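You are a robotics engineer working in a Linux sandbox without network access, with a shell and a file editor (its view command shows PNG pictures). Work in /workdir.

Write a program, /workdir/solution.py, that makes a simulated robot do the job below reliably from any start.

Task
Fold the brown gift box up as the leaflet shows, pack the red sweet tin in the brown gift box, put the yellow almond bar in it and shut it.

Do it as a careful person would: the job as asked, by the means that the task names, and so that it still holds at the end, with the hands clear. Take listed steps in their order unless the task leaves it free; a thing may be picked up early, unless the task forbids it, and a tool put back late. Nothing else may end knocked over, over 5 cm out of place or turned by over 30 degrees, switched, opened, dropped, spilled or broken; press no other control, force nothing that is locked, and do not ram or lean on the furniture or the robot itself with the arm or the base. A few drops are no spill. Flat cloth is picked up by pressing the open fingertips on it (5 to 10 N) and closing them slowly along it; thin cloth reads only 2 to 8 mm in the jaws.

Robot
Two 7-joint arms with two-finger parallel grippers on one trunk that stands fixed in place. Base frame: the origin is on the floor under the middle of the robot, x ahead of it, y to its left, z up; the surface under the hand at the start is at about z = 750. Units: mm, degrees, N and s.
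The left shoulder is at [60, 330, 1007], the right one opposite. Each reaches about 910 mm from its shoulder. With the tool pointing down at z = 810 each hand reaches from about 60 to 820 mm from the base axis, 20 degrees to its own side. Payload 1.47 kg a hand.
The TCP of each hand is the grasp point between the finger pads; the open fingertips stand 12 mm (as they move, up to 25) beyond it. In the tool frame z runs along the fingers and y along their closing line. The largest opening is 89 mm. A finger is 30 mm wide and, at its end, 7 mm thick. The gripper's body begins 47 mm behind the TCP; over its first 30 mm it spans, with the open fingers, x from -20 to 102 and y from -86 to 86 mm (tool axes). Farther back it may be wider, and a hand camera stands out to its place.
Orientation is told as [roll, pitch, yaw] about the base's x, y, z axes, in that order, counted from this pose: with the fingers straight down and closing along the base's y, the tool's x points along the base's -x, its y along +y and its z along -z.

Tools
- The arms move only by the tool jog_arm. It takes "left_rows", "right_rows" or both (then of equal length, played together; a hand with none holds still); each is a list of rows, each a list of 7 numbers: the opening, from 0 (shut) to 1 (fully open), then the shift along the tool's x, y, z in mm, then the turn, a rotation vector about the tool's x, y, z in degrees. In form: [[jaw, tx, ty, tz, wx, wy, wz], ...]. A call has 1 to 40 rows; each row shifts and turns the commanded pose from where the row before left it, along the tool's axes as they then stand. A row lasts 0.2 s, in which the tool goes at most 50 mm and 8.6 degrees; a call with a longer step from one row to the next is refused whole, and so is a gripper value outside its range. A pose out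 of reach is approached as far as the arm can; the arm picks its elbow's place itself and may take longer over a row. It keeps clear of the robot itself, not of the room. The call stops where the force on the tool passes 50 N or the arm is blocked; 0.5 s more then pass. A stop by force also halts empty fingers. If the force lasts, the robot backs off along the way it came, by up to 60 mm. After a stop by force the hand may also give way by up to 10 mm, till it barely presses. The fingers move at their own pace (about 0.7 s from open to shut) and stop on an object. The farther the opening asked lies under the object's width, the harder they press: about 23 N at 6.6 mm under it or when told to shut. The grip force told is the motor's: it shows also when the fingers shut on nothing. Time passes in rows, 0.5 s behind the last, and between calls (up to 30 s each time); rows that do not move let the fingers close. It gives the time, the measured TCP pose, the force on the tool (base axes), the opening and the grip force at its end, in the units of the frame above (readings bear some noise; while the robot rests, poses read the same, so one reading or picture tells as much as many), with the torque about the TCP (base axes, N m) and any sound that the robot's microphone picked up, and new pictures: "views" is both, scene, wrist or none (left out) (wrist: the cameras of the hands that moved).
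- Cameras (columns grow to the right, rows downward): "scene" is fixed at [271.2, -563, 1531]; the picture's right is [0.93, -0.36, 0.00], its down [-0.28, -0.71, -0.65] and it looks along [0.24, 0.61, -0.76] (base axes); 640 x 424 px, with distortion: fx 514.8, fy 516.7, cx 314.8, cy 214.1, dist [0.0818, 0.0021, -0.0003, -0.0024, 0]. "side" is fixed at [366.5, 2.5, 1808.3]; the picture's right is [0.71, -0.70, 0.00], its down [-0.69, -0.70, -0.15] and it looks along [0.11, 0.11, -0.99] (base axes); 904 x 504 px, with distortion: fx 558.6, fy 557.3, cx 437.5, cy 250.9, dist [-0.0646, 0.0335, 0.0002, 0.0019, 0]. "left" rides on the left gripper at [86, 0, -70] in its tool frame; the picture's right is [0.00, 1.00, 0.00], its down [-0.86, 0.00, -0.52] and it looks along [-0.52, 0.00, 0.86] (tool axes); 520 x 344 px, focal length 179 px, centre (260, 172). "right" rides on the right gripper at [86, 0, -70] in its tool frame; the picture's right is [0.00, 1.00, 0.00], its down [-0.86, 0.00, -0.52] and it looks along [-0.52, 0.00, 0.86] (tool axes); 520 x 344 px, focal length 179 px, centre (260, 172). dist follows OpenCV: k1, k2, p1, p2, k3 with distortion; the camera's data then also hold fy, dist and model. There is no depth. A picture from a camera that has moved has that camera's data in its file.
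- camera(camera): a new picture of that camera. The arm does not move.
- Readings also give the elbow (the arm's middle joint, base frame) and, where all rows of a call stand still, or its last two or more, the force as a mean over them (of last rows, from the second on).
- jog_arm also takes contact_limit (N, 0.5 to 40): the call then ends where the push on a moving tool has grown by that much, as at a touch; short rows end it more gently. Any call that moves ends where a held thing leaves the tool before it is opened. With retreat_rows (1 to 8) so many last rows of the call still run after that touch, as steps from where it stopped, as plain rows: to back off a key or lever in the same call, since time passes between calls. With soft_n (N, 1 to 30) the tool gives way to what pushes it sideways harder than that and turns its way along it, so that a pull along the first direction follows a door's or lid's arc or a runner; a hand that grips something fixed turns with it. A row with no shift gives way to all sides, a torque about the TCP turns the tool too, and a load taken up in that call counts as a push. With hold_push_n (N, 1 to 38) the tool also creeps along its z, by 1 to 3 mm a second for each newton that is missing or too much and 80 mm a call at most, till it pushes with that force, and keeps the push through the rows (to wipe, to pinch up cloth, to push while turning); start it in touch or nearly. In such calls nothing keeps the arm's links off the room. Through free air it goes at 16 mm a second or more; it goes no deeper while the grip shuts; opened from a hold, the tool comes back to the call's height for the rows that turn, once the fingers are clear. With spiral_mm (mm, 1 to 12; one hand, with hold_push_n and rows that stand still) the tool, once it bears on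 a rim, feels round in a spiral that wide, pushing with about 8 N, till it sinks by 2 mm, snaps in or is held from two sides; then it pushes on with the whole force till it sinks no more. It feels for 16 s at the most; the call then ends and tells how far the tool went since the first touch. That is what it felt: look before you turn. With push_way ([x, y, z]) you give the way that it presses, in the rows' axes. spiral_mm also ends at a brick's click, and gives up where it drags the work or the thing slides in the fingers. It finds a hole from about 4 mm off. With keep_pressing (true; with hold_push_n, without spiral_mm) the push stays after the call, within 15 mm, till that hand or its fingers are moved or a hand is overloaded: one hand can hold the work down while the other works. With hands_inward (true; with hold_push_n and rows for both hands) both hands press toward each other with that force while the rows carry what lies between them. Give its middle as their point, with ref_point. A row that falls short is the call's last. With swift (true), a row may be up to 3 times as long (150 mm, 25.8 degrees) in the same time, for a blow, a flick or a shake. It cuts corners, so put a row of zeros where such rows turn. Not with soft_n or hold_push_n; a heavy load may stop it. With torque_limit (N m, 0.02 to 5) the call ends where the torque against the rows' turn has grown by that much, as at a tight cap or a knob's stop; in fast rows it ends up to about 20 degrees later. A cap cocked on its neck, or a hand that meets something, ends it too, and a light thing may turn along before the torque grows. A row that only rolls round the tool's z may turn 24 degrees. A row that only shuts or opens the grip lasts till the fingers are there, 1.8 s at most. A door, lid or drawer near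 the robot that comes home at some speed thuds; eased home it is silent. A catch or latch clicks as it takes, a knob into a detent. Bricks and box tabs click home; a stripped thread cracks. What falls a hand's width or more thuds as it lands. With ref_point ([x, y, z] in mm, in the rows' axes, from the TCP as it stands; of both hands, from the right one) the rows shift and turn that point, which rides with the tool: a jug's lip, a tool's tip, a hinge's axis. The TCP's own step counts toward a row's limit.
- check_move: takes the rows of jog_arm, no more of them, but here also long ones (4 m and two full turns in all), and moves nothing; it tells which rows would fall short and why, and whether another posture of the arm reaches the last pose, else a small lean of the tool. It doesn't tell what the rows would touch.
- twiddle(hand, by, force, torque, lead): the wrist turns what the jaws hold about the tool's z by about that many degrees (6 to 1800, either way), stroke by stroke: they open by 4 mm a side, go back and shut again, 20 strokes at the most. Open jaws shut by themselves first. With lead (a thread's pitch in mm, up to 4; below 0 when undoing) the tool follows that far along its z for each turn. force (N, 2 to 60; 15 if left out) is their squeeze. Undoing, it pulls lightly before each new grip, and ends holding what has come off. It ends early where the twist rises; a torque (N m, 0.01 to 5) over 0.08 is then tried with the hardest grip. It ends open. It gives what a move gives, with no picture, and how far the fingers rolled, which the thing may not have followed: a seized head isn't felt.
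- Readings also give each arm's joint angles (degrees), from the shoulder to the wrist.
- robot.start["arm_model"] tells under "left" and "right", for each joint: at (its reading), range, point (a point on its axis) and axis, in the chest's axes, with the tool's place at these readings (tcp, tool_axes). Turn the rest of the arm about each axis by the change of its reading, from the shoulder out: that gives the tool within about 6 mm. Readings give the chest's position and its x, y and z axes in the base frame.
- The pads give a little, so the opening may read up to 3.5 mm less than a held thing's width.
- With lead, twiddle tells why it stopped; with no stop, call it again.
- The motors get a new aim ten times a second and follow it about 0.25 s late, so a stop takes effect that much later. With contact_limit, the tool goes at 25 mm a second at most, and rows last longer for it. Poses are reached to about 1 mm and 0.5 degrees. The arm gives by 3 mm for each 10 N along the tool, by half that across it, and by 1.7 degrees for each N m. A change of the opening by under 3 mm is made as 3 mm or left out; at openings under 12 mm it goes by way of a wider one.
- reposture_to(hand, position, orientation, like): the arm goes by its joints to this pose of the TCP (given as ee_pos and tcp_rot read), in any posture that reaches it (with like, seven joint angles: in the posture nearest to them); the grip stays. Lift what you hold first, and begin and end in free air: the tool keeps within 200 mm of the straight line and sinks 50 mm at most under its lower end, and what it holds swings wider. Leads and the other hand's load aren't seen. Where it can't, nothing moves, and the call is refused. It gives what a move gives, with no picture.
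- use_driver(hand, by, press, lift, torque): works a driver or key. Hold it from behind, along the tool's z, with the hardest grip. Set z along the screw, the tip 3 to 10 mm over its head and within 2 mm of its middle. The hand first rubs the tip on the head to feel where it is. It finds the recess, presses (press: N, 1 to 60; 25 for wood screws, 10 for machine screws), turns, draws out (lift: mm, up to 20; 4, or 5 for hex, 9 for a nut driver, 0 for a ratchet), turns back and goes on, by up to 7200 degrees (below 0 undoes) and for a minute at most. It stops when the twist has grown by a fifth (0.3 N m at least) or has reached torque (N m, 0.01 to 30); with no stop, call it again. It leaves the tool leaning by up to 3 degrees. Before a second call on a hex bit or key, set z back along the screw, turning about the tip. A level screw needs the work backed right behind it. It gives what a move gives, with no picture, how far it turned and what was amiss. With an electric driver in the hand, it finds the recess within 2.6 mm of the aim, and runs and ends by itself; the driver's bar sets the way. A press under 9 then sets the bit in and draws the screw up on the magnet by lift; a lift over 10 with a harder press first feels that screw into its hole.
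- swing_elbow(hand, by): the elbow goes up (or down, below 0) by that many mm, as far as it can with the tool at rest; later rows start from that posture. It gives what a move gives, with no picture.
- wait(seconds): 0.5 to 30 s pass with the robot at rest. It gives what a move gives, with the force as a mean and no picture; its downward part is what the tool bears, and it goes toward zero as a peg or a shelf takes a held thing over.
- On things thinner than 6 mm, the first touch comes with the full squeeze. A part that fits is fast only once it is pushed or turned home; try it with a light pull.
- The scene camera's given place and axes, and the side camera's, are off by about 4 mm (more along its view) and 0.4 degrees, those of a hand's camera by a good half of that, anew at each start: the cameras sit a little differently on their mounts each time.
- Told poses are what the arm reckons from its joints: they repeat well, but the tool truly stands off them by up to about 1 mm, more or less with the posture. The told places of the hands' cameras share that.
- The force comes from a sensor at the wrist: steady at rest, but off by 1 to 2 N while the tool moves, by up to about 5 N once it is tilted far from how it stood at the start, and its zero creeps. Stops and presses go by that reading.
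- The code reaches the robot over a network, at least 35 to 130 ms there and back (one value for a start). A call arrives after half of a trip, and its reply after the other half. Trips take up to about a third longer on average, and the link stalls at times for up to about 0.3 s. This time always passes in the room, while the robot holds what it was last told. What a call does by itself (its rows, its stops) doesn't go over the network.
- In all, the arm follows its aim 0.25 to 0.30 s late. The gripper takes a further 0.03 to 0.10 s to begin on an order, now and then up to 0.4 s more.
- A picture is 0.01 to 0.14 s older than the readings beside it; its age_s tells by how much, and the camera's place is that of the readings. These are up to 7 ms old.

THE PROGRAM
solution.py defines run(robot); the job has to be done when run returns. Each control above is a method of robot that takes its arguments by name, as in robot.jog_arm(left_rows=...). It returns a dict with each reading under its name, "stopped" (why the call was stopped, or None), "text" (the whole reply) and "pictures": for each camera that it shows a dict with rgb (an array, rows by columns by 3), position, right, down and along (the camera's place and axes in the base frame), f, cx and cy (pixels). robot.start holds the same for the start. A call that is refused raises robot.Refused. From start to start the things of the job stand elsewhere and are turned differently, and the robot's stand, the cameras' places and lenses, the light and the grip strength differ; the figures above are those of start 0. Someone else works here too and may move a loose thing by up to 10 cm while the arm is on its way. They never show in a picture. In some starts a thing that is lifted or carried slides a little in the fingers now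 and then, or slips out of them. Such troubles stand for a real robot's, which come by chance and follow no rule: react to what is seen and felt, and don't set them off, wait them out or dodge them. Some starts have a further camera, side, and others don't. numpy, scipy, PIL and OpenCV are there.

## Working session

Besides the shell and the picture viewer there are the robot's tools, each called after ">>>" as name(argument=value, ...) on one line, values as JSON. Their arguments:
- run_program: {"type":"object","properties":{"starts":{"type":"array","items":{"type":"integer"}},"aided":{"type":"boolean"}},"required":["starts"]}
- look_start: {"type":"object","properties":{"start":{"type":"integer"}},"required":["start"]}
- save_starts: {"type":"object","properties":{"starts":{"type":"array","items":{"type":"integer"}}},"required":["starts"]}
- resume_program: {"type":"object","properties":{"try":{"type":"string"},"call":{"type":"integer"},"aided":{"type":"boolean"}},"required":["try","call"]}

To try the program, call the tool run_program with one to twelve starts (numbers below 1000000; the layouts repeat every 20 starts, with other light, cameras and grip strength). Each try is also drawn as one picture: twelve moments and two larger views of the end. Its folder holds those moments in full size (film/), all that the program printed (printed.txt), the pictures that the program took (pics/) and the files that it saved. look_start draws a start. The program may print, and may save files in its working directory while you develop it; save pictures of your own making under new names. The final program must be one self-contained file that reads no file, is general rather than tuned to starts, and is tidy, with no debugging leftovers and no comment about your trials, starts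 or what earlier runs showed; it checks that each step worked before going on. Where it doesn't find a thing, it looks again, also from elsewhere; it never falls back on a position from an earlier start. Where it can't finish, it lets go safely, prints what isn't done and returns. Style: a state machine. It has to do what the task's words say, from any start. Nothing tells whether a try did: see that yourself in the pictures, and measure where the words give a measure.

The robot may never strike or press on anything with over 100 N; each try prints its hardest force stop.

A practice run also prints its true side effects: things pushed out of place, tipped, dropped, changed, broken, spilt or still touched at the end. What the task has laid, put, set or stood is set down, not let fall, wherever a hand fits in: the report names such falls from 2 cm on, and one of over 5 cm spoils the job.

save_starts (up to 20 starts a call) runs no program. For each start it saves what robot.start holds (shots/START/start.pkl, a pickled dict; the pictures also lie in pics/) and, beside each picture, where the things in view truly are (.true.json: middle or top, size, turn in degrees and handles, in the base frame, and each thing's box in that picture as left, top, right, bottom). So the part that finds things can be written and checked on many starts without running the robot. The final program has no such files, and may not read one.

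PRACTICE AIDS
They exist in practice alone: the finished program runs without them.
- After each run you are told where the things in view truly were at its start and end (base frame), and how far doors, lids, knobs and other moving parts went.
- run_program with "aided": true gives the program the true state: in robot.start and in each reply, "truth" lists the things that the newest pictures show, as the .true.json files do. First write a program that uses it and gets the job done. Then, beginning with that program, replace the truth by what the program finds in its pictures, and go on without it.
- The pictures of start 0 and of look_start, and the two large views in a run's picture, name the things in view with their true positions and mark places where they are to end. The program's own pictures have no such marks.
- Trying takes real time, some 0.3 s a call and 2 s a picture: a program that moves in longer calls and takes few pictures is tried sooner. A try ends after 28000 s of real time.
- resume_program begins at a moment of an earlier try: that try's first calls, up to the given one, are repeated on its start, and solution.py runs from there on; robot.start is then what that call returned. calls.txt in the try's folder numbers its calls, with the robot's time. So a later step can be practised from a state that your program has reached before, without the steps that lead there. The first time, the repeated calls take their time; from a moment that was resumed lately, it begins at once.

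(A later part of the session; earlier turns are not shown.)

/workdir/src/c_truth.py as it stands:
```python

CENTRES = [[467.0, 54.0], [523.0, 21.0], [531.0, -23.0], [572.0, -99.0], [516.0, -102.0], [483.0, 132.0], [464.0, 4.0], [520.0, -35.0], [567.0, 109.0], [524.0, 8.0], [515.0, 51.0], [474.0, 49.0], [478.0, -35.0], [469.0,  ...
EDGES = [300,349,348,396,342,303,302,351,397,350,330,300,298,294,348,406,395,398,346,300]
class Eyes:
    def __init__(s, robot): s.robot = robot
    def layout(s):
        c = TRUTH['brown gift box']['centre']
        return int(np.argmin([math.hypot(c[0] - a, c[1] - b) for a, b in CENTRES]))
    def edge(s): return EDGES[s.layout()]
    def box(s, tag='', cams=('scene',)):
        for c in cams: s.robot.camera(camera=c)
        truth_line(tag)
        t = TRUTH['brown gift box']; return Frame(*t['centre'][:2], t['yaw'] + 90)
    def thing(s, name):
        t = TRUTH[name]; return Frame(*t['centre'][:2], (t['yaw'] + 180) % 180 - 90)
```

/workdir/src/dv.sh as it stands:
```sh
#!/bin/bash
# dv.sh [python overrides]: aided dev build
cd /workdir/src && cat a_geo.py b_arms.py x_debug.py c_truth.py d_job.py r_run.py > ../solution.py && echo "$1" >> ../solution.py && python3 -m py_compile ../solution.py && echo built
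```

```bash
cd /workdir; cat dv.sh; wc -l src/*.py
```

```text
  143 src/a_geo.py
  120 src/b_arms.py
   15 src/c_truth.py
  382 src/d_job.py
   98 src/mock.py
   18 src/r_run.py
   20 src/t1.py
   31 src/x_debug.py
  827 totalcat: dv.sh: No such file or directory
```

```bash
cd /workdir; cat src/a_geo.py src/b_arms.py
```

```text
"""Fold a card gift box, pack a tin and a bar in it and shut it.

Units are mm, degrees, N and s. The box's own frame has its origin in the middle of
its floor, X toward the lid, Y to the left and Z up from the table.
"""
import math
import re

import cv2
import numpy as np
from scipy.spatial.transform import Rotation

TABLE = 750.0
SIDE = {'left': 1, 'right': -1}
FULL_OPENING = 88.8
POINTING_DOWN = np.diag([-1.0, 1.0, -1.0])


class Trouble(Exception):
    """A step did not come out as it should."""


# ---------------------------------------------------------------- geometry

def vec(*values):
    return np.array(values, float)


def sin(angle):
    return math.sin(math.radians(angle))


def cos(angle):
    return math.cos(math.radians(angle))


def turn(x, y, z):
    return Rotation.from_rotvec([x, y, z], degrees=True).as_matrix()


# A hand's pose is [x, y, z, lean x, lean y, yaw, opening in mm]: the place of the TCP, the
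# way that the top of the hand leans, and its turn (0 with its camera toward the robot).

def attitude(pose):
    return turn(-pose[4], pose[3], 0) @ turn(0, 0, pose[5]) @ POINTING_DOWN


def pose_of(position, axes, like):
    """The pose with these tool axes, with its opening and its whole turns of yaw as in `like`."""
    up = -axes[:, 2]
    lean = up[:2] / max(np.hypot(*up[:2]), 1e-9) * math.degrees(math.acos(min(1, up[2])))
    toward_robot = turn(-lean[1], lean[0], 0).T @ -axes[:, 0]
    yaw = math.degrees(math.atan2(toward_robot[1], toward_robot[0]))
    return np.r_[position, lean, yaw + 360 * round((like[5] - yaw) / 360), like[6]]


def finger_reach(opening):
    """How far the fingertips stand beyond the TCP."""
    return math.sqrt(55.0 ** 2 - (opening / 2 - 8.9) ** 2) - 30.0


def shifted(pose, by=(0, 0, 0), opening=None):
    return np.r_[pose[:3] + by, pose[3:6], pose[6] if opening is None else opening]


class Frame:
    """A frame on the table. With side -1 it is mirrored, so that +Y is to the right."""

    def __init__(self, x, y, yaw, side=1):
        self.origin, self.yaw, self.side = vec(x, y, TABLE), yaw, side
        self.axes = turn(0, 0, yaw) @ np.diag([1, side, 1])
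        self.hand = 'left' if side > 0 else 'right'

    def toward(self, side):
        return Frame(*self.origin[:2], self.yaw, side)

    @property
    def opposite(self):
        return self.toward(-self.side)

    def point(self, *local):
        return self.origin + self.axes @ vec(*local)

    def local(self, point):
        return self.axes.T @ (np.asarray(point, float) - self.origin)

    def pose(self, at, lean=(0, 0), yaw=0, opening=0, spot=(0, 0)):
        """The pose that brings a spot of the fingertips (tool x, y from their middle) to `at`."""
        pose = np.r_[0, 0, 0, (self.axes @ vec(*lean, 0))[:2], yaw * self.side + self.yaw, opening]
        pose[:3] = self.point(*at) - attitude(pose) @ vec(spot[0], spot[1] * self.side, finger_reach(opening))
        return pose

    def moved(self, pose, *by):
        return shifted(pose, self.axes @ vec(*by))

    def swung(self, pose, about, *by):
        """The pose turned about a point of this frame, by a rotation vector in its axes."""
        rotation, centre = self.axes @ turn(*by) @ self.axes.T, self.point(*about)
        return pose_of(centre + rotation @ (pose[:3] - centre), rotation @ attitude(pose), pose)


def across(*half):
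    """An outline that is symmetric about the X axis, from its left half."""
    return list(half) + [(x, -y) for x, y in reversed(half)]


def cut_blank():
    """Each panel's parent, a point of its crease, the way it extends from there, and its outline."""
    panels = {
        'floor': (None, (0, 0), (1, 0), across((-64, 97.7), (64, 97.7))),
        'front': ('floor', (-64, 0), (-1, 0), across((-127, 94.5), (-64, 94.5))),
        'back': ('floor', (64, 0), (1, 0), across((64, 94.5), (127, 94.5))),
        'lid': ('back', (127, 0), (1, 0), across((127, 87), (251.5, 87))),
        'tuck': ('lid', (251.5, 0), (1, 0), across((251.5, 82), (289.5, 82), (303.5, 76), (309.5, 62))),
    }
    ear = [(67, 94.5), (67, 150), (71, 154.5), (108.5, 154.5), (122.5, 130), (125, 94.5)]
    wing = [(130, 87), (134, 102), (145, 115), (154, 123), (169, 133), (183, 141), (226, 141), (246, 87)]
    for s in (1, -1):
        for name, parent, crease, outline in (
                ('front ear', 'front', 94.5, [(-x, y) for x, y in ear]),
                ('back ear', 'back', 94.5, ear),
                ('wing', 'lid', 87, wing),
                ('outer', 'floor', 97.7, [(-65, 97.7), (-65, 161), (65, 161), (65, 97.7)]),
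                ('top', ('outer', s), 161, [(-62, 161), (-62, 168.3), (62, 168.3), (62, 161)]),
                ('inner', ('top', s), 168.3, [(-61, 168.3), (-58, 229), (58, 229), (61, 168.3)])):
            panels[name, s] = (parent, (0, crease * s), (0, s), [(x, y * s) for x, y in outline])
    return panels


PANELS = cut_blank()


def fold_blank(angles):
    """The outline of each panel in the box's frame, with its creases folded by these angles."""
    placed, outlines = {None: (np.eye(3), vec(0, 0, 1.5))}, {}
    for name, (parent, crease, (dx, dy), outline) in PANELS.items():
        rotation, offset = placed[parent]
        angle = angles.get(name, 0)
        folded = rotation @ turn(dy * angle, -dx * angle, 0)
        placed[name] = folded, offset + (rotation - folded) @ vec(*crease, 0)
        outlines[name] = np.array(outline, float) @ folded[:, :2].T + placed[name][1]
    return outlines


# ---------------------------------------------------------------- arms

class Arms:
    """Moves the hands along lists of poses, and keeps track of where they are told to be."""

    GIVE = 0.45  # mm that a pressing hand is held back from its aim by each newton

    def __init__(self, robot):
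        self.robot, self.reading = robot, robot.start
        self.aim = {hand: vec(0, 0, 0, 0, 0, 0, self.opening(hand)) for hand in SIDE}
        self.aim = {hand: self.measured(hand) for hand in SIDE}
        self.unsure, self.clicks = set(), 0

    def force(self, hand):
        return vec(*self.reading[hand + '_force'])

    def opening(self, hand):
        return min(FULL_OPENING, self.reading[hand + '_gripper_width'])

    def measured(self, hand):
        rotation = Rotation.from_euler('xyz', self.reading[hand + '_tcp_rot'], degrees=True).as_matrix()
        return pose_of(self.reading[hand + '_ee_pos'], rotation @ POINTING_DOWN, self.aim[hand])

    def fingertip(self, frame, spot=(0, 0)):
        """Where a spot of the fingertips of the frame's hand is, in that frame."""
        pose = self.measured(frame.hand)
        reach = finger_reach(self.opening(frame.hand))
        return frame.local(pose[:3] + attitude(pose) @ vec(spot[0], spot[1] * frame.side, reach))

    def call(self, control, **arguments):
        try:
            self.reading = getattr(self.robot, control)(**arguments)
        except self.robot.Refused as refusal:
            raise Trouble(f'the robot refused a move ({refusal})')
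        self.clicks += sum(line.count('click') for line in re.findall(r'heard:.*', self.reading['text']))
        return self.reading

    def rows_along(self, hand, way, step, swing):
        path = [self.aim[hand]]
        for goal in way:
            start = path[-1]
            change = goal[:6] - start[:6]
            count = max(1, math.ceil(max(np.linalg.norm(change[:3]) / step,
                                         (np.linalg.norm(change[3:5]) + abs(change[5])) / swing) - 1e-6))
            path += [np.r_[start[:6] + change * k / count, goal[6]] for k in range(1, count + 1)]
        return path[1:]

    def move(self, ways, step=40, swing=8, rest=0, **options):
        """Play the ways (hand: poses) together. Tells whether they were played to their end."""
        paths = {hand: self.rows_along(hand, way, step, swing) for hand, way in ways.items()}
        count = max(map(len, paths.values())) + rest
        paths = {hand: path + path[-1:] * (count - len(path)) for hand, path in paths.items()}
        done = 0
        for _ in range(count // 40 + 5):
            parts = {hand: [self.aim[hand]] + path[done:done + 40] for hand, path in paths.items()}
            rows = {hand + '_rows': [self.row(a, b) for a, b in zip(part, part[1:])] for hand, part in parts.items()}
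            reply = self.call('jog_arm', **rows, **options)
            self.take_stock(parts, 'hold_push_n' in options)
            stop = reply['stopped']
            if 'out of reach' in reply['text']:
                raise Trouble('a pose was out of reach')
            if stop and 'left the tool' in stop:
                if options.get('hold_push_n') or self.carrying:
                    return False
                done += max(1, int(re.search(r'row (\d+)', stop).group(1)) - 1)
            elif stop and 'contact_limit' in options:
                return False
            elif stop:
                raise Trouble(stop)
            else:
                done += 40
            if done >= count:
                return True
            for hand, path in paths.items():
                path[done] = self.rows_along(hand, [path[done]], step * 1.2, swing * 1.05)[0]
        raise Trouble('a move kept being stopped')

    carrying = False

    @staticmethod
    def row(start, end):
        axes = attitude(start).T
        rotation = Rotation.from_matrix(axes @ attitude(end)).as_rotvec(degrees=True)
        return [float(v) for v in np.r_[end[6] / FULL_OPENING, axes @ (end[:3] - start[:3]), rotation]]

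    def take_stock(self, parts, pressing):
        """Work out the robot's own aim after a call: stops and presses move it off the one given."""
        for hand, part in parts.items():
            self.aim[hand] = part[-1]
            pose = self.measured(hand)
            if pressing:
                self.aim[hand] = shifted(pose, -self.GIVE * self.force(hand))
                self.unsure.add(hand)
            elif (hand in self.unsure and np.linalg.norm(self.force(hand)) < 5
                  and np.linalg.norm(pose[:3] - part[0][:3]) > 15):
                self.aim[hand] = pose
                self.unsure.discard(hand)
        if self.reading['stopped'] or 'out of reach' in self.reading['text']:
            self.aim = {hand: self.measured(hand) for hand in SIDE}
            self.unsure = set(SIDE)

    def go(self, frame, *way, **options):
        return self.move({frame.hand: way}, **options)

    def fly(self, ways, **options):
        return self.move(ways, step=80, swing=18, swift=True, **options)

    def press(self, frame, force, way=(0, 0, -1), rest=2):
        """Push along `way` with this force, and keep it up until the hand is moved."""
        pose = self.aim[frame.hand]
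        self.go(frame, pose, rest=rest, hold_push_n=force, keep_pressing=True,
                push_way=[float(v) for v in attitude(pose).T @ frame.axes @ vec(*way)])

    def back_off(self, frame, *by):
        self.go(frame, frame.moved(self.measured(frame.hand), *by))

    def wait(self, seconds):
        self.call('wait', seconds=seconds)
```

```bash
cd /workdir; cat src/d_job.py
```

```text
# ---------------------------------------------------------------- poses
# Each is given in the frame of the hand's own side of the box.

EDGE_OF_TIP = (16, 0)


def parked(side, yaw, opening=0):
    """Clear of the box, with room for the camera to swing round."""
    return side.pose((-30, 290, 170), (0, 10), yaw, opening)


def front_grip(side, opening=0, up=0, roll=0, out=0, wall=90):
    """Holding the front wall from above; `out` draws the fingers back along themselves."""
    pose = side.pose((-64 - opening / 6, 30 + out * sin(30), 35 + up + out * cos(30)), (0, 30 + roll), 270, opening)
    return side.swung(pose, (-64, 0, 1.5), 0, wall - 90, 0)


def flap_pose(side, crease, flat, inward, angle, radius, lean, yaw):
    """The closed fingertips against the outer face of a flap that is folded by this angle."""
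    along = cos(angle) * flat + sin(angle) * inward
    outward = sin(angle) * flat - cos(angle) * inward
    normal = attitude(side.pose((0, 0, 0), lean, yaw)).T @ side.axes @ outward
    spot = -np.clip(normal[:2] * 3, -1, 1) * (16, 7 * side.side)
    return side.pose(crease + radius * along + 1.5 * outward, lean, yaw, 0, spot)


def straddle(side, inner, outer):
    """The fingertips at two places (Y, Z) on either side of a side wall."""
    span = vec(*outer) - inner
    lean = math.degrees(math.atan2(-span[1], span[0]))
    return side.pose((-3, *(inner + span / 2)), (0, lean), 0, np.hypot(*span))


# ---------------------------------------------------------------- the job

class Job:
    POSTURE = [60, -25, -30, 118, -12, 82, -142]

    def __init__(self, robot):
        self.arms, self.eyes = Arms(robot), Eyes(robot)
        self.angles, self.box, self.edge, self.side = {}, None, None, 1

    def sides(self):
        near = self.box.toward(self.side)
        return near, near.opposite

    def look(self, tag='', **kw):
        self.box = self.eyes.box(tag, **kw)
        return self.sides()

    def yaw_in(self, side):
        return (self.arms.aim[side.hand][5] - side.yaw) * side.side

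    def by_parking(self, side, yaw, opening=0):
        return [parked(side, self.yaw_in(side), opening), parked(side, yaw, opening)]

    def get_ready(self):
        arms = self.arms
        for hand, s in SIDE.items():
            if arms.reading[hand + '_joint angles'][6] > 0:
                arms.call('reposture_to', hand=hand, position=[400, 220 * s, 1080], orientation=[0, 0, 0], like=self.POSTURE)
                arms.aim[hand] = arms.measured(hand)
        self.edge = self.eyes.edge()
        self.look('start', cams=())

    def pull_to_edge(self):
        """Push the blank by its side flaps until its front wall stands out over the table's edge."""
        arms, goal = self.arms, Frame(self.edge + 88, self.box.origin[1], 0)

        def behind(frame, hand, x, z):
            pose = frame.toward(SIDE[hand]).pose((x, 195, z), (-10, 0), 0, 0, EDGE_OF_TIP)
            pose[5] = 0
            return pose

        arms.fly({hand: [behind(self.box, hand, 60, 110), behind(self.box, hand, 76, 25)] for hand in SIDE}, rest=1)
        arms.move({hand: [behind(self.box, hand, 76, 3)] for hand in SIDE})
        arms.move({hand: [arms.aim[hand]] for hand in SIDE}, rest=2, hold_push_n=3)
        ways = {hand: [np.r_[behind(goal, hand, 60, 0)[:2], arms.aim[hand][2:]]] for hand in SIDE}
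        arms.move(ways, step=14, hold_push_n=3)
        arms.move({hand: [shifted(arms.aim[hand], (6, 0, 10)), shifted(arms.aim[hand], (6, 0, 45))] for hand in SIDE})
        self.side = -1 if goal.origin[1] > 0 else 1
        self.look('pushed')

    def bear_down(self, side, end, spot, goal, force):
        """Lean on an over-folded wall, which gives way slowly, until it is down to the goal angle."""
        last = 0
        for _ in range(15):
            self.arms.press(side, force, (-0.3 * end, 0, -0.95), rest=3)
            x, _, z = self.arms.fingertip(side, spot)
            radius = math.hypot(64 - end * x, z - 1.5)
            angle = 180 - math.degrees(math.asin((z - 1.5) / radius) - math.asin(1.5 / radius))
            log(f'   bear {angle:.1f} r={radius:.0f}')
            if angle > goal or goal - 4 < angle < last + 0.3:
                return
            last = angle
        raise Trouble('a wall would not fold over')

    def raise_front(self):
        arms, (near, far) = self.arms, self.sides()
        hold = far.pose((25, 40, 3), (20, 0), 180, 71, EDGE_OF_TIP)

        def hook(x, z, lean=35):
            return near.pose((x, 45, z), (-lean, 0), 180, 0, EDGE_OF_TIP)

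        def arc(angle, radius=50, lean=35):
            return hook(-64 - radius * cos(angle) - 1.5 * sin(angle), 1.5 + radius * sin(angle) - 1.5 * cos(angle), lean)

        arms.fly({near.hand: [near.pose((-20, 220, 150), yaw=90), near.pose((-110, 200, 150), (-15, 0), 180)],
                  far.hand: [far.pose((40, 150, 110), (5, 0), 90, 71), far.moved(hold, 0, 0, 60), far.moved(hold, 0, 0, 20)]}, rest=1)
        arms.go(far, far.moved(hold, 0, 0, 2))
        arms.press(far, 26, rest=3)
        arms.fly({near.hand: [hook(-150, 60), hook(-140, 5), hook(-135, -25)]})
        arms.go(near, hook(-112, -25), hook(-112, 10), *map(arc, (30, 50, 70, 90, 105, 120)), arc(135, 52, 30), arc(146, 52, 20))
        hand_line(arms, near, 'front')
        self.bear_down(near, -1, EDGE_OF_TIP, 147, 15)
        arms.go(near, arc(125, 56))
        arms.go(near, arc(105, 56), arc(85, 56), near.moved(arc(65, 56), 0, 0, 20), near.moved(arc(65, 56), 0, 60, 80))
        self.angles['front'] = 75
        arms.back_off(far, 0, 0, 40)
        self.look('front done')

    def raise_back(self):
        arms, (near, far) = self.arms, self.sides()

        def grip(z, opening=0, roll=0):
            return far.pose((-64 - 3 * (opening > 0), 20, z), (0, roll), 90, opening)

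        def under_wing(angle, y=113, behind=None):
            behind = angle / 4.5 if behind is None else behind
            at = (64 + 130 * cos(angle) + behind * sin(angle), y, 130 * sin(angle) - behind * cos(angle))
            return near.pose(at, (0, 65), 90, 0, EDGE_OF_TIP)

        def on_wall(angle, radius=52, y=50, lean=(18, 20)):
            at = (64 + radius * cos(angle) + 1.5 * sin(angle), y, 1.5 + radius * sin(angle) - 1.5 * cos(angle))
            return near.pose(at, lean, 90, 0, (0, 7))

        arms.fly({near.hand: [near.pose((-60, 230, 150), (0, 10), 150), near.pose((150, 220, 120), (0, 40), 90), under_wing(25, 190, 0)],
                  far.hand: [far.pose((0, 40, 110), (5, 0), 140, 71), grip(90, 53), grip(35, 53)]}, rest=1)
        arms.go(far, grip(35))
        arms.fly({near.hand: [under_wing(17, 190, 0)], far.hand: [grip(115, 0, 10)]}, rest=1)
        arms.go(near, under_wing(17, behind=0))
        arms.go(far, grip(35))
        arms.go(far, grip(35, 44))
        hold = far.pose((-15, 25, 3), opening=FULL_OPENING)
        arms.fly({far.hand: [grip(100, 44), far.moved(hold, 0, 0, 90), far.moved(hold, 0, 0, 30)]})
        arms.go(far, far.moved(hold, 0, 0, 2))
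        arms.press(far, 30, rest=3)
        arms.go(near, *map(under_wing, (28, 40, 52, 64, 76, 88, 100, 85, 70, 55, 40)))
        self.angles['back'] = 38

        hold = far.pose((0, 200, 3), (0, 45), 90, FULL_OPENING, (-16, 0))
        arms.back_off(far, 0, 0, 70)
        arms.fly({far.hand: [far.pose((-10, 190, 80), (0, 20), 20, FULL_OPENING), far.moved(hold, 0, 0, 20)]}, rest=1)
        arms.go(far, far.moved(hold, 0, 0, 2))
        arms.press(far, 30, rest=3)
        near, far = self.look('half back')
        down_the_lid = [on_wall(105, 120, 100, (22, 50)), on_wall(112, 90, 75, (25, 35)), on_wall(120)]
        arms.go(near, *map(under_wing, (52, 64, 76, 88, 100)), *down_the_lid)
        arms.go(near, on_wall(135, 55, lean=(12, 12)), on_wall(150, 55, lean=(12, 12)), step=10)
        self.bear_down(near, 1, (0, 7), 159, 33)
        arms.wait(1)
        arms.go(near, on_wall(125))
        self.angles['back'] = 88
        arms.fly({near.hand: down_the_lid[1::-1] + [under_wing(95), under_wing(80), under_wing(78, 210)]})
        arms.back_off(far, 0, 0, 60)
        self.look('back done')

    def take_front_wall(self, far, near_way):
        """The far hand takes hold of the front wall, while the near one goes its way."""
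        self.arms.fly({far.opposite.hand: near_way,
                       far.hand: self.by_parking(far, 270, 70) + [front_grip(far, 70, out=130), front_grip(far, 70)]}, rest=1)
        self.arms.go(far, front_grip(far, 35), front_grip(far), rest=3)
        hand_line(self.arms, far, 'grip')
        self.angles['front'] = 90

    def leave_front_wall(self, far):
        self.arms.go(far, front_grip(far, 30))
        self.arms.go(far, front_grip(far, 30, out=60), front_grip(far, 30, out=130))

    def fold_ears(self):
        arms, (near, far) = self.arms, self.sides()

        def ear(end, angle, wall=90):
            up, inward = vec(end * cos(wall), 0, sin(wall)), vec(-end * sin(wall), 0, cos(wall))
            late = np.interp(angle * end, (80, 150), (0, 1))
            radius = np.interp(angle, (60, 90, 105, 125, 160), (40, 30, 22, 23, 36))
            return flap_pose(near, vec(64 * end, 94.5, 1.5) + 23 * up, vec(0, 1, 0), inward, angle, radius,
                             (-18 * late, 47 - 2 * late), 13 * late)

        def behind(end, x, y=0, z=0):
            return near.moved(ear(end, 0), end * x, y, z)

        self.take_front_wall(far, self.by_parking(near, 0) + [behind(-1, 30, 110, 60)])
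        near, far = self.look('held')
        arms.fly({near.hand: [behind(-1, 30, 60, 20)]})
        arms.go(near, behind(-1, 25), *[ear(-1, a) for a in (*range(0, 141, 20), 155, 168)], rest=2)
        self.angles['front ear', near.side] = 88
        truth_line()
        arms.go(near, *[ear(-1, a) for a in (140, 120, 100, 80, 60)])
        arms.fly({near.hand: [near.moved(ear(-1, 60), 0, 70, 40), behind(1, 0, 100, 50), behind(1, 70, 90, 30), behind(1, 70, 40, 5)]})
        arms.go(near, behind(1, 65, -18), behind(1, 30, -10), *[ear(1, a) for a in range(0, 121, 20)], ear(1, 140), ear(1, 152), ear(1, 163), rest=8)
        truth_line()
        self.angles['back ear', near.side] = 82
        arms.go(near, *[ear(1, a) for a in (140, 120, 100, 80, 55)], near.moved(ear(1, 55), 0, 70, 25))
        self.look('ears')

    def change_hands(self):
        near, far = self.sides()
        self.leave_front_wall(far)
        self.side = -self.side
        self.look('changed')

    def roll_side(self, take=False):
        arms, (near, far) = self.arms, self.sides()

        def under(y, z, lean=60, yaw=90, x=-25):
            return near.pose((x, y, z), (0, lean), yaw, 0, (16 * sin(yaw), -7 * cos(yaw)))

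        def arc(angle, *how):
            return under(97.7 + 112 * cos(angle) + 1.5 * sin(angle), 1.5 + 112 * sin(angle) - 1.5 * cos(angle), *how)

        def roll(*places, **options):
            arms.go(near, *[straddle(near, p[:2], p[2:]) for p in places], **options)

        way = [under(250, 110, 50, 45), under(265, 60)]
        if take:
            self.take_front_wall(far, self.by_parking(near, 90) + way[1:])
        else:
            arms.fly({near.hand: way})
        arms.go(far, front_grip(far, up=33, roll=12), rest=1)
        arms.go(near, under(250, 52), under(205, 50))
        arms.go(far, front_grip(far, up=1, wall=80))
        arms.press(far, 12)
        near, far = self.look('flap down')
        arms.go(near, arc(40), arc(55, 55, 80), arc(70, 50, 45), arc(85, 45, 10, -15), arc(97, 45, 0, -10))
        self.angles['outer', near.side] = 90
        arms.go(far, front_grip(far, wall=88)); truth_line('raised')
        roll((84, 112, 84.1, 111.9), (80, 111, 95, 98), (77, 110, 108, 84), (74, 108, 118, 71), (65, 101, 112, 66), (59, 93, 108, 61))
        roll((55, 83, 104, 57), (54, 72, 101, 52), (54, 64, 100, 48), (53, 54, 100, 43), (53, 45, 100, 38),
             (56, 35, 100, 31), (62, 25, 100, 25), (67, 19, 100, 19), (72, 15, 100, 15))
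        self.angles['top', near.side] = self.angles['inner', near.side] = 90
        self.look('dip')

    def seat_side(self):
        """Squeeze the rolled wall, then press its top with the palm until its tabs click into the floor."""
        arms, (near, far) = self.arms, self.sides()

        def astride(z, opening, x=-3, lean=0):
            return near.pose((x, 94.5, z), (-lean, 0), 0, opening)

        for height in (19, 21, 23, 23, 23, 23):
            gap = max(10, arms.opening(near.hand) - 8)
            arms.go(near, shifted(straddle(near, (99.2 - gap, height), (99.2, height)), opening=0), rest=3)
            hand_line(arms, near, 'squeeze'); truth_line()
            if arms.opening(near.hand) < 12:
                break
        arms.go(near, astride(20, 14), astride(20, 14), astride(28, 14, 20, 33))
        clicks = arms.clicks
        for force in (24, 28, 32):
            arms.press(near, 8)
            arms.go(near, shifted(arms.aim[near.hand], opening=0), rest=1)
            arms.go(near, shifted(arms.aim[near.hand], opening=14))
            arms.press(near, force, rest=4)
            hand_line(arms, near, 'seat'); truth_line()
            if arms.clicks >= clicks + 2:
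                break
        arms.go(near, astride(40, 24, 10, 25), astride(90, 24, -10, 15))
        self.look('seated')

    def fold_lid_flaps(self):
        arms, (near, far) = self.arms, self.sides()

        def on_lid(opening, out=0):
            return near.pose((64, 68 + out * sin(55), 148 + out * cos(55)), (0, 55), 90, opening)

        def tuck(angle):
            return flap_pose(far, vec(64, -25, 189), vec(0, 0, 1), vec(-1, 0, 0), angle, 45, (0, 25), 0)

        def wing(side, angle, out=0):
            clear = 1.5 + 3.5 * abs(cos(angle))
            at = (64 - 35 * sin(angle) + clear * cos(angle), 87 + 35 * cos(angle) + clear * sin(angle) + out, 145 + out / 2)
            return side.pose(at, (0, 60), 90, 44, (16, 25.5))

        def on_wing(side, opening, out=0):
            return side.pose((61, 57 + out, 145 + out / 2), (0, 60), 90, opening, (16, 0))

        def crease_wing(side):
            arms.go(side, *[wing(side, a) for a in range(-45, 136, 15)], step=20)
            arms.go(side, on_wing(side, 25), on_wing(side, 0), rest=3)
            self.angles['wing', side.side] = 168
            hand_line(arms, side, 'wing'); truth_line()

        self.leave_front_wall(far)
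        near, far = self.look('flaps')
        arms.fly({near.hand: [near.pose((-20, 150, 150), (-10, 10), 0, 24), parked(near, 45, 44), on_lid(44, 150), on_lid(44, 20)],
                  far.hand: self.by_parking(far, 0) + [far.moved(tuck(-30), 0, 200, 70), far.moved(tuck(-30), 0, 0, 50)]})
        arms.go(near, on_lid(44), on_lid(0), rest=3)
        hand_line(arms, near, 'lid')
        arms.go(far, *map(tuck, (-30, 0, 25, 50, 70, 90, 110, TUCK)), rest=2)
        truth_line()
        self.angles['tuck'] = 63
        arms.go(far, *map(tuck, (100, 75, 50)))
        arms.fly({far.hand: [far.moved(tuck(50), 0, 60, 50), far.pose((60, 190, 260), (0, 35), 45, 44), wing(far, -45, 90), wing(far, -45, 20)]})
        self.look('tuck')
        crease_wing(far)
        arms.go(near, on_lid(44), rest=1)
        arms.fly({near.hand: [on_lid(44, 100), wing(near, -45, 70), wing(near, -45, 20)]})
        crease_wing(near)
        arms.wait(8)
        truth_line()
        arms.move({side.hand: [on_wing(side, 44), on_wing(side, 44), on_wing(side, 44, 40)] for side in (near, far)})
        self.angles['wing', 1] = self.angles['wing', -1] = 95
        arms.fly({side.hand: [on_wing(side, 44, 100), parked(side, 90, 44)] for side in (near, far)})
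        self.look('flaps done')

    def pack(self, name, s, width, place):
        arms, side, item = self.arms, self.box.toward(s), self.eyes.thing(name)
        yaw = item.yaw + 180 * round((90 * s - item.yaw) / 180)
        item = Frame(*item.origin[:2], yaw, s)

        def holding(frame, x, y, z, opening=0):
            return shifted(frame.pose((x - 10, y, z + 10), (-15, 0), 0, width), opening=opening)

        wide = width + 26
        arms.fly({side.hand: [holding(item, 0, 0, 110, wide), holding(item, 0, 0, 35, wide)]}, rest=1)
        arms.go(side, holding(item, 0, 0, 0, wide))
        arms.go(side, holding(item, 0, 0, 0))
        hand_line(arms, side, 'grasp')
        arms.go(side, holding(item, 0, 0, 100), holding(side, -90, 200, 100), holding(side, -70, place[1], 95),
                holding(side, place[0] - 10, place[1], 75))
        arms.go(side, holding(side, place[0] - 6, place[1], 55), holding(side, *place, 12), step=25)
        arms.go(side, holding(side, *place, -1), contact_limit=4)
        hand_line(arms, side, 'placed')
        arms.go(side, shifted(arms.aim[side.hand], opening=width + 7))
        if s > 0:
            def pusher(y, z):
                return side.pose((place[0] - 4, y, z), (-15, 0), 0, 0, (0, 7))
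            arms.go(side, holding(side, *place, 25, width + 7), holding(side, place[0], 0, 28, 0), pusher(-22, 36), pusher(-22, 16))
            arms.go(side, pusher(17, 16), step=12)
            arms.go(side, pusher(5, 20), side.moved(pusher(5, 20), -20, 0, 40), side.moved(pusher(5, 20), -70, 0, 75))
        else:
            arms.go(side, holding(side, *place, 25, width + 7), holding(side, -60, place[1], 90, width + 7))
        arms.fly({side.hand: [side.pose((-80, 150, 130), (-10, 5)), parked(side, 0)]})
        self.look('packed'); log('   ', TRUTH[name]['centre'], TRUTH[name]['yaw'], side.local(TRUTH[name]['centre']))

    def shut(self):
        self.side = 1 if self.box.origin[1] > 0 else -1
        arms, (near, far) = self.arms, self.sides()

        def faces(lid, tuck):
            """Points (X, Z) on the outside of the lid and of the tuck flap, near the crease between them."""
            crease = vec(64, 64.5) + 124.5 * vec(-sin(lid), cos(lid))
            return (crease + 26 * vec(sin(lid), -cos(lid)) + 1.5 * vec(cos(lid), sin(lid)),
                    crease + 33 * vec(-sin(lid + tuck), cos(lid + tuck)) + 1.5 * vec(cos(lid + tuck), sin(lid + tuck)))

        def corner(lid, tuck):
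            rear, front = faces(lid, tuck)
            lean, opening = math.degrees(math.atan2(*(rear - front)[::-1])), np.hypot(*(rear - front))
            return near.pose((front[0], 0, front[1]), (min(-8, -lean), 0), 90, opening, (0, opening / 2))

        def on_lid(lid, lean, opening=40):
            rear = faces(lid, 90)[0]
            return near.pose((rear[0], 0, rear[1]), (lean, 0), 90, opening, (0, -opening / 2))

        hold = far.pose((-20, 94, 66), (0, 58), 0, 0, (0, 7))
        start = corner(0, 45)
        arms.fly({far.hand: [far.moved(hold, 0, 80, 50), far.moved(hold, 0, 0, 15)],
                  near.hand: [near.pose((-30, 180, 265), (-10, 0), 60, 50), near.moved(start, -5, 0, 35), near.moved(start, 0, 0, 15)]}, rest=1)
        arms.go(far, hold)
        arms.press(far, 25)
        for a in ((5, 70), (15, 85), (28, 98), (42, 106), (55, 112), (62, 114), (69, 114)):
            arms.go(near, corner(*a), step=20); self.angles.update(lid=a[0], tuck=a[1])
            hand_line(arms, near, str(a)); self.look()
        arms.go(near, on_lid(70, -20), on_lid(72, 0)); self.look('in', cams=('scene', near.hand, far.hand))
        arms.back_off(far, 0, 50, 30)
        arms.go(near, on_lid(80, 10), on_lid(89, 10), step=12); hand_line(arms, near, 'down'); self.look()
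        arms.press(near, 10, rest=4); hand_line(arms, near, 'pressed'); self.look()
        arms.press(near, 20, rest=4); hand_line(arms, near, 'pressed'); self.look()
        arms.back_off(near, 0, 0, 60); self.look('off')
        arms.wait(3); self.look('shut')
TUCK = 125
```

```bash
cd /workdir; cat src/x_debug.py src/c_truth.py src/r_run.py; cat dev/logs.sh
```

```text
np.set_printoptions(precision=1, suppress=True, linewidth=200)
_LOG = open('log.txt', 'w')
def log(*a):
    _LOG.write(' '.join(str(x) for x in a) + '\n'); _LOG.flush()
TRUTH = {}
class Spy:
    def __init__(s, robot):
        s.r = robot; s.start = robot.start; s.Refused = robot.Refused; s.n = 0; s.t = 0; s.note(robot.start)
    def note(s, rep):
        for t in (rep.get('truth') or []) if not isinstance(rep.get('truth'), dict) else rep['truth'].get('things', []):
            if t['name'] != 'lid': TRUTH[t['name'].replace('brown gift box ', '')] = dict(t, n=s.n)
        s.t = rep.get('clock', s.t)
    def __getattr__(s, name):
        def f(**kw):
            rep = getattr(s.r, name)(**kw); s.n += 1; s.note(rep); SPY[0] = s
            text = rep.get('text', '')
            odd = [l[:200] for l in text.split('\n') if 'out of reach' in l or 'sound' in l.lower() or 'heard' in l or 'click' in l]
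            if rep.get('stopped') or odd: log(f'  [{s.n}] t={s.t}', str(rep.get('stopped') or '')[11:70], odd or '')
            return rep
        return f
SPY = [None]
def truth_line(tag=''):
    if 'brown gift box' not in TRUTH: return
    b = TRUTH['brown gift box']; s = SPY[0]
    short = lambda k: k.replace('left ', 'L').replace('right ', 'R').replace(' wall', '').replace('wall ', '').replace('front ', 'f').replace('back ', 'b').replace('lid ', '').replace(' flap', '')
    log(f'  ANG {tag} n={s and s.n} t={s and s.t}', ' '.join(short(k) + '=' + str(round(t['now'])) + ('' if s is None or s.n - t['n'] < 3 else '?') for k, t in sorted(TRUTH.items()) if 'now' in t and abs(t['now']) > 1.5), [round(v) for v in b['centre']], b['yaw'] + 90, b['tilt'])
def hand_line(arms, frame, tag):
    h = frame.hand
    log(f'  [{SPY[0] and SPY[0].n}] {tag} {h[0]} err={(arms.measured(h) - arms.aim[h])[:3]} F={frame.axes.T @ arms.force(h)} w={arms.opening(h)}')


CENTRES = [[467.0, 54.0], [523.0, 21.0], [531.0, -23.0], [572.0, -99.0], [516.0, -102.0], [483.0, 132.0], [464.0, 4.0], [520.0, -35.0], [567.0, 109.0], [524.0, 8.0], [515.0, 51.0], [474.0, 49.0], [478.0, -35.0], [469.0, 12.0], [521.0, 21.0], [563.0, -23.0], [577.0, 106.0], [563.0, 0.0], [520.0, 6.0], [482.0, 25.0]]
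EDGES = [300,349,348,396,342,303,302,351,397,350,330,300,298,294,348,406,395,398,346,300]
class Eyes:
    def __init__(s, robot): s.robot = robot
    def layout(s):
        c = TRUTH['brown gift box']['centre']
        return int(np.argmin([math.hypot(c[0] - a, c[1] - b) for a, b in CENTRES]))
    def edge(s): return EDGES[s.layout()]
    def box(s, tag='', cams=('scene',)):
        for c in cams: s.robot.camera(camera=c)
        truth_line(tag)
        t = TRUTH['brown gift box']; return Frame(*t['centre'][:2], t['yaw'] + 90)
    def thing(s, name):
        t = TRUTH[name]; return Frame(*t['centre'][:2], (t['yaw'] + 180) % 180 - 90)

STAGES = ['get_ready', 'pull_to_edge', 'raise_front', 'raise_back', 'fold_ears', 'change_hands', 'fold_ears', 'roll_side', 'seat_side', 'change_hands', 'roll_side(True)', 'seat_side',
          'fold_lid_flaps', 'pack("red sweet tin", 1, 56, (8, 16))', 'pack("yellow almond bar", -1, 44, (2, 23))', 'shut']
FIRST, LAST = 0, 99
def run(robot):
    job = Job(Spy(robot))
    if FIRST:
        job.side = RESUME_SIDE
        for h, (yaw, opening) in RESUME.items():
            job.arms.aim[h][5] = yaw * SIDE[h]; job.arms.aim[h][6] = opening; job.arms.aim[h] = job.arms.measured(h)
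        job.look('resumed', cams=('scene', 'left', 'right'))
    try:
        for k, stage in enumerate(STAGES):
            if FIRST <= k <= LAST:
                log('--', k, stage); eval('job.' + stage + ('' if '(' in stage else '()'))
    except Trouble as e:
        log('TROUBLE', e)
    job.look('end', cams=('scene', 'left', 'right'))
#!/bin/bash
cd /workdir; N=$(ls -d runs/* | tail -1 | sed 's/_start.*//'); date +%T
for D in ${N}_start*; do echo == $D; cat $D/log.txt | grep -E "${2:-.}" | cut -c1-${1:-210}; tail -4 $D/printed.txt; done
```

```bash
cd /workdir/src; cat dv.sh; ./dv.sh "FIRST=13;LAST=15;RESUME_SIDE=1;RESUME={'left':(90,44),'right':(90,44)}"; tail -5 ../solution.py; tail -3 ../runs/033_start12/calls.txt
```

```text
#!/bin/bash
# dv.sh [python overrides]: aided dev build
cd /workdir/src && cat a_geo.py b_arms.py x_debug.py c_truth.py d_job.py r_run.py > ../solution.py && echo "$1" >> ../solution.py && python3 -m py_compile ../solution.py && echo built
built
                log('--', k, stage); eval('job.' + stage + ('' if '(' in stage else '()'))
    except Trouble as e:
        log('TROUBLE', e)
    job.look('end', cams=('scene', 'left', 'right'))
FIRST=13;LAST=15;RESUME_SIDE=1;RESUME={'left':(90,44),'right':(90,44)}
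134 229.0 s camera
135 229.1 s camera
136 229.2 s camera
```

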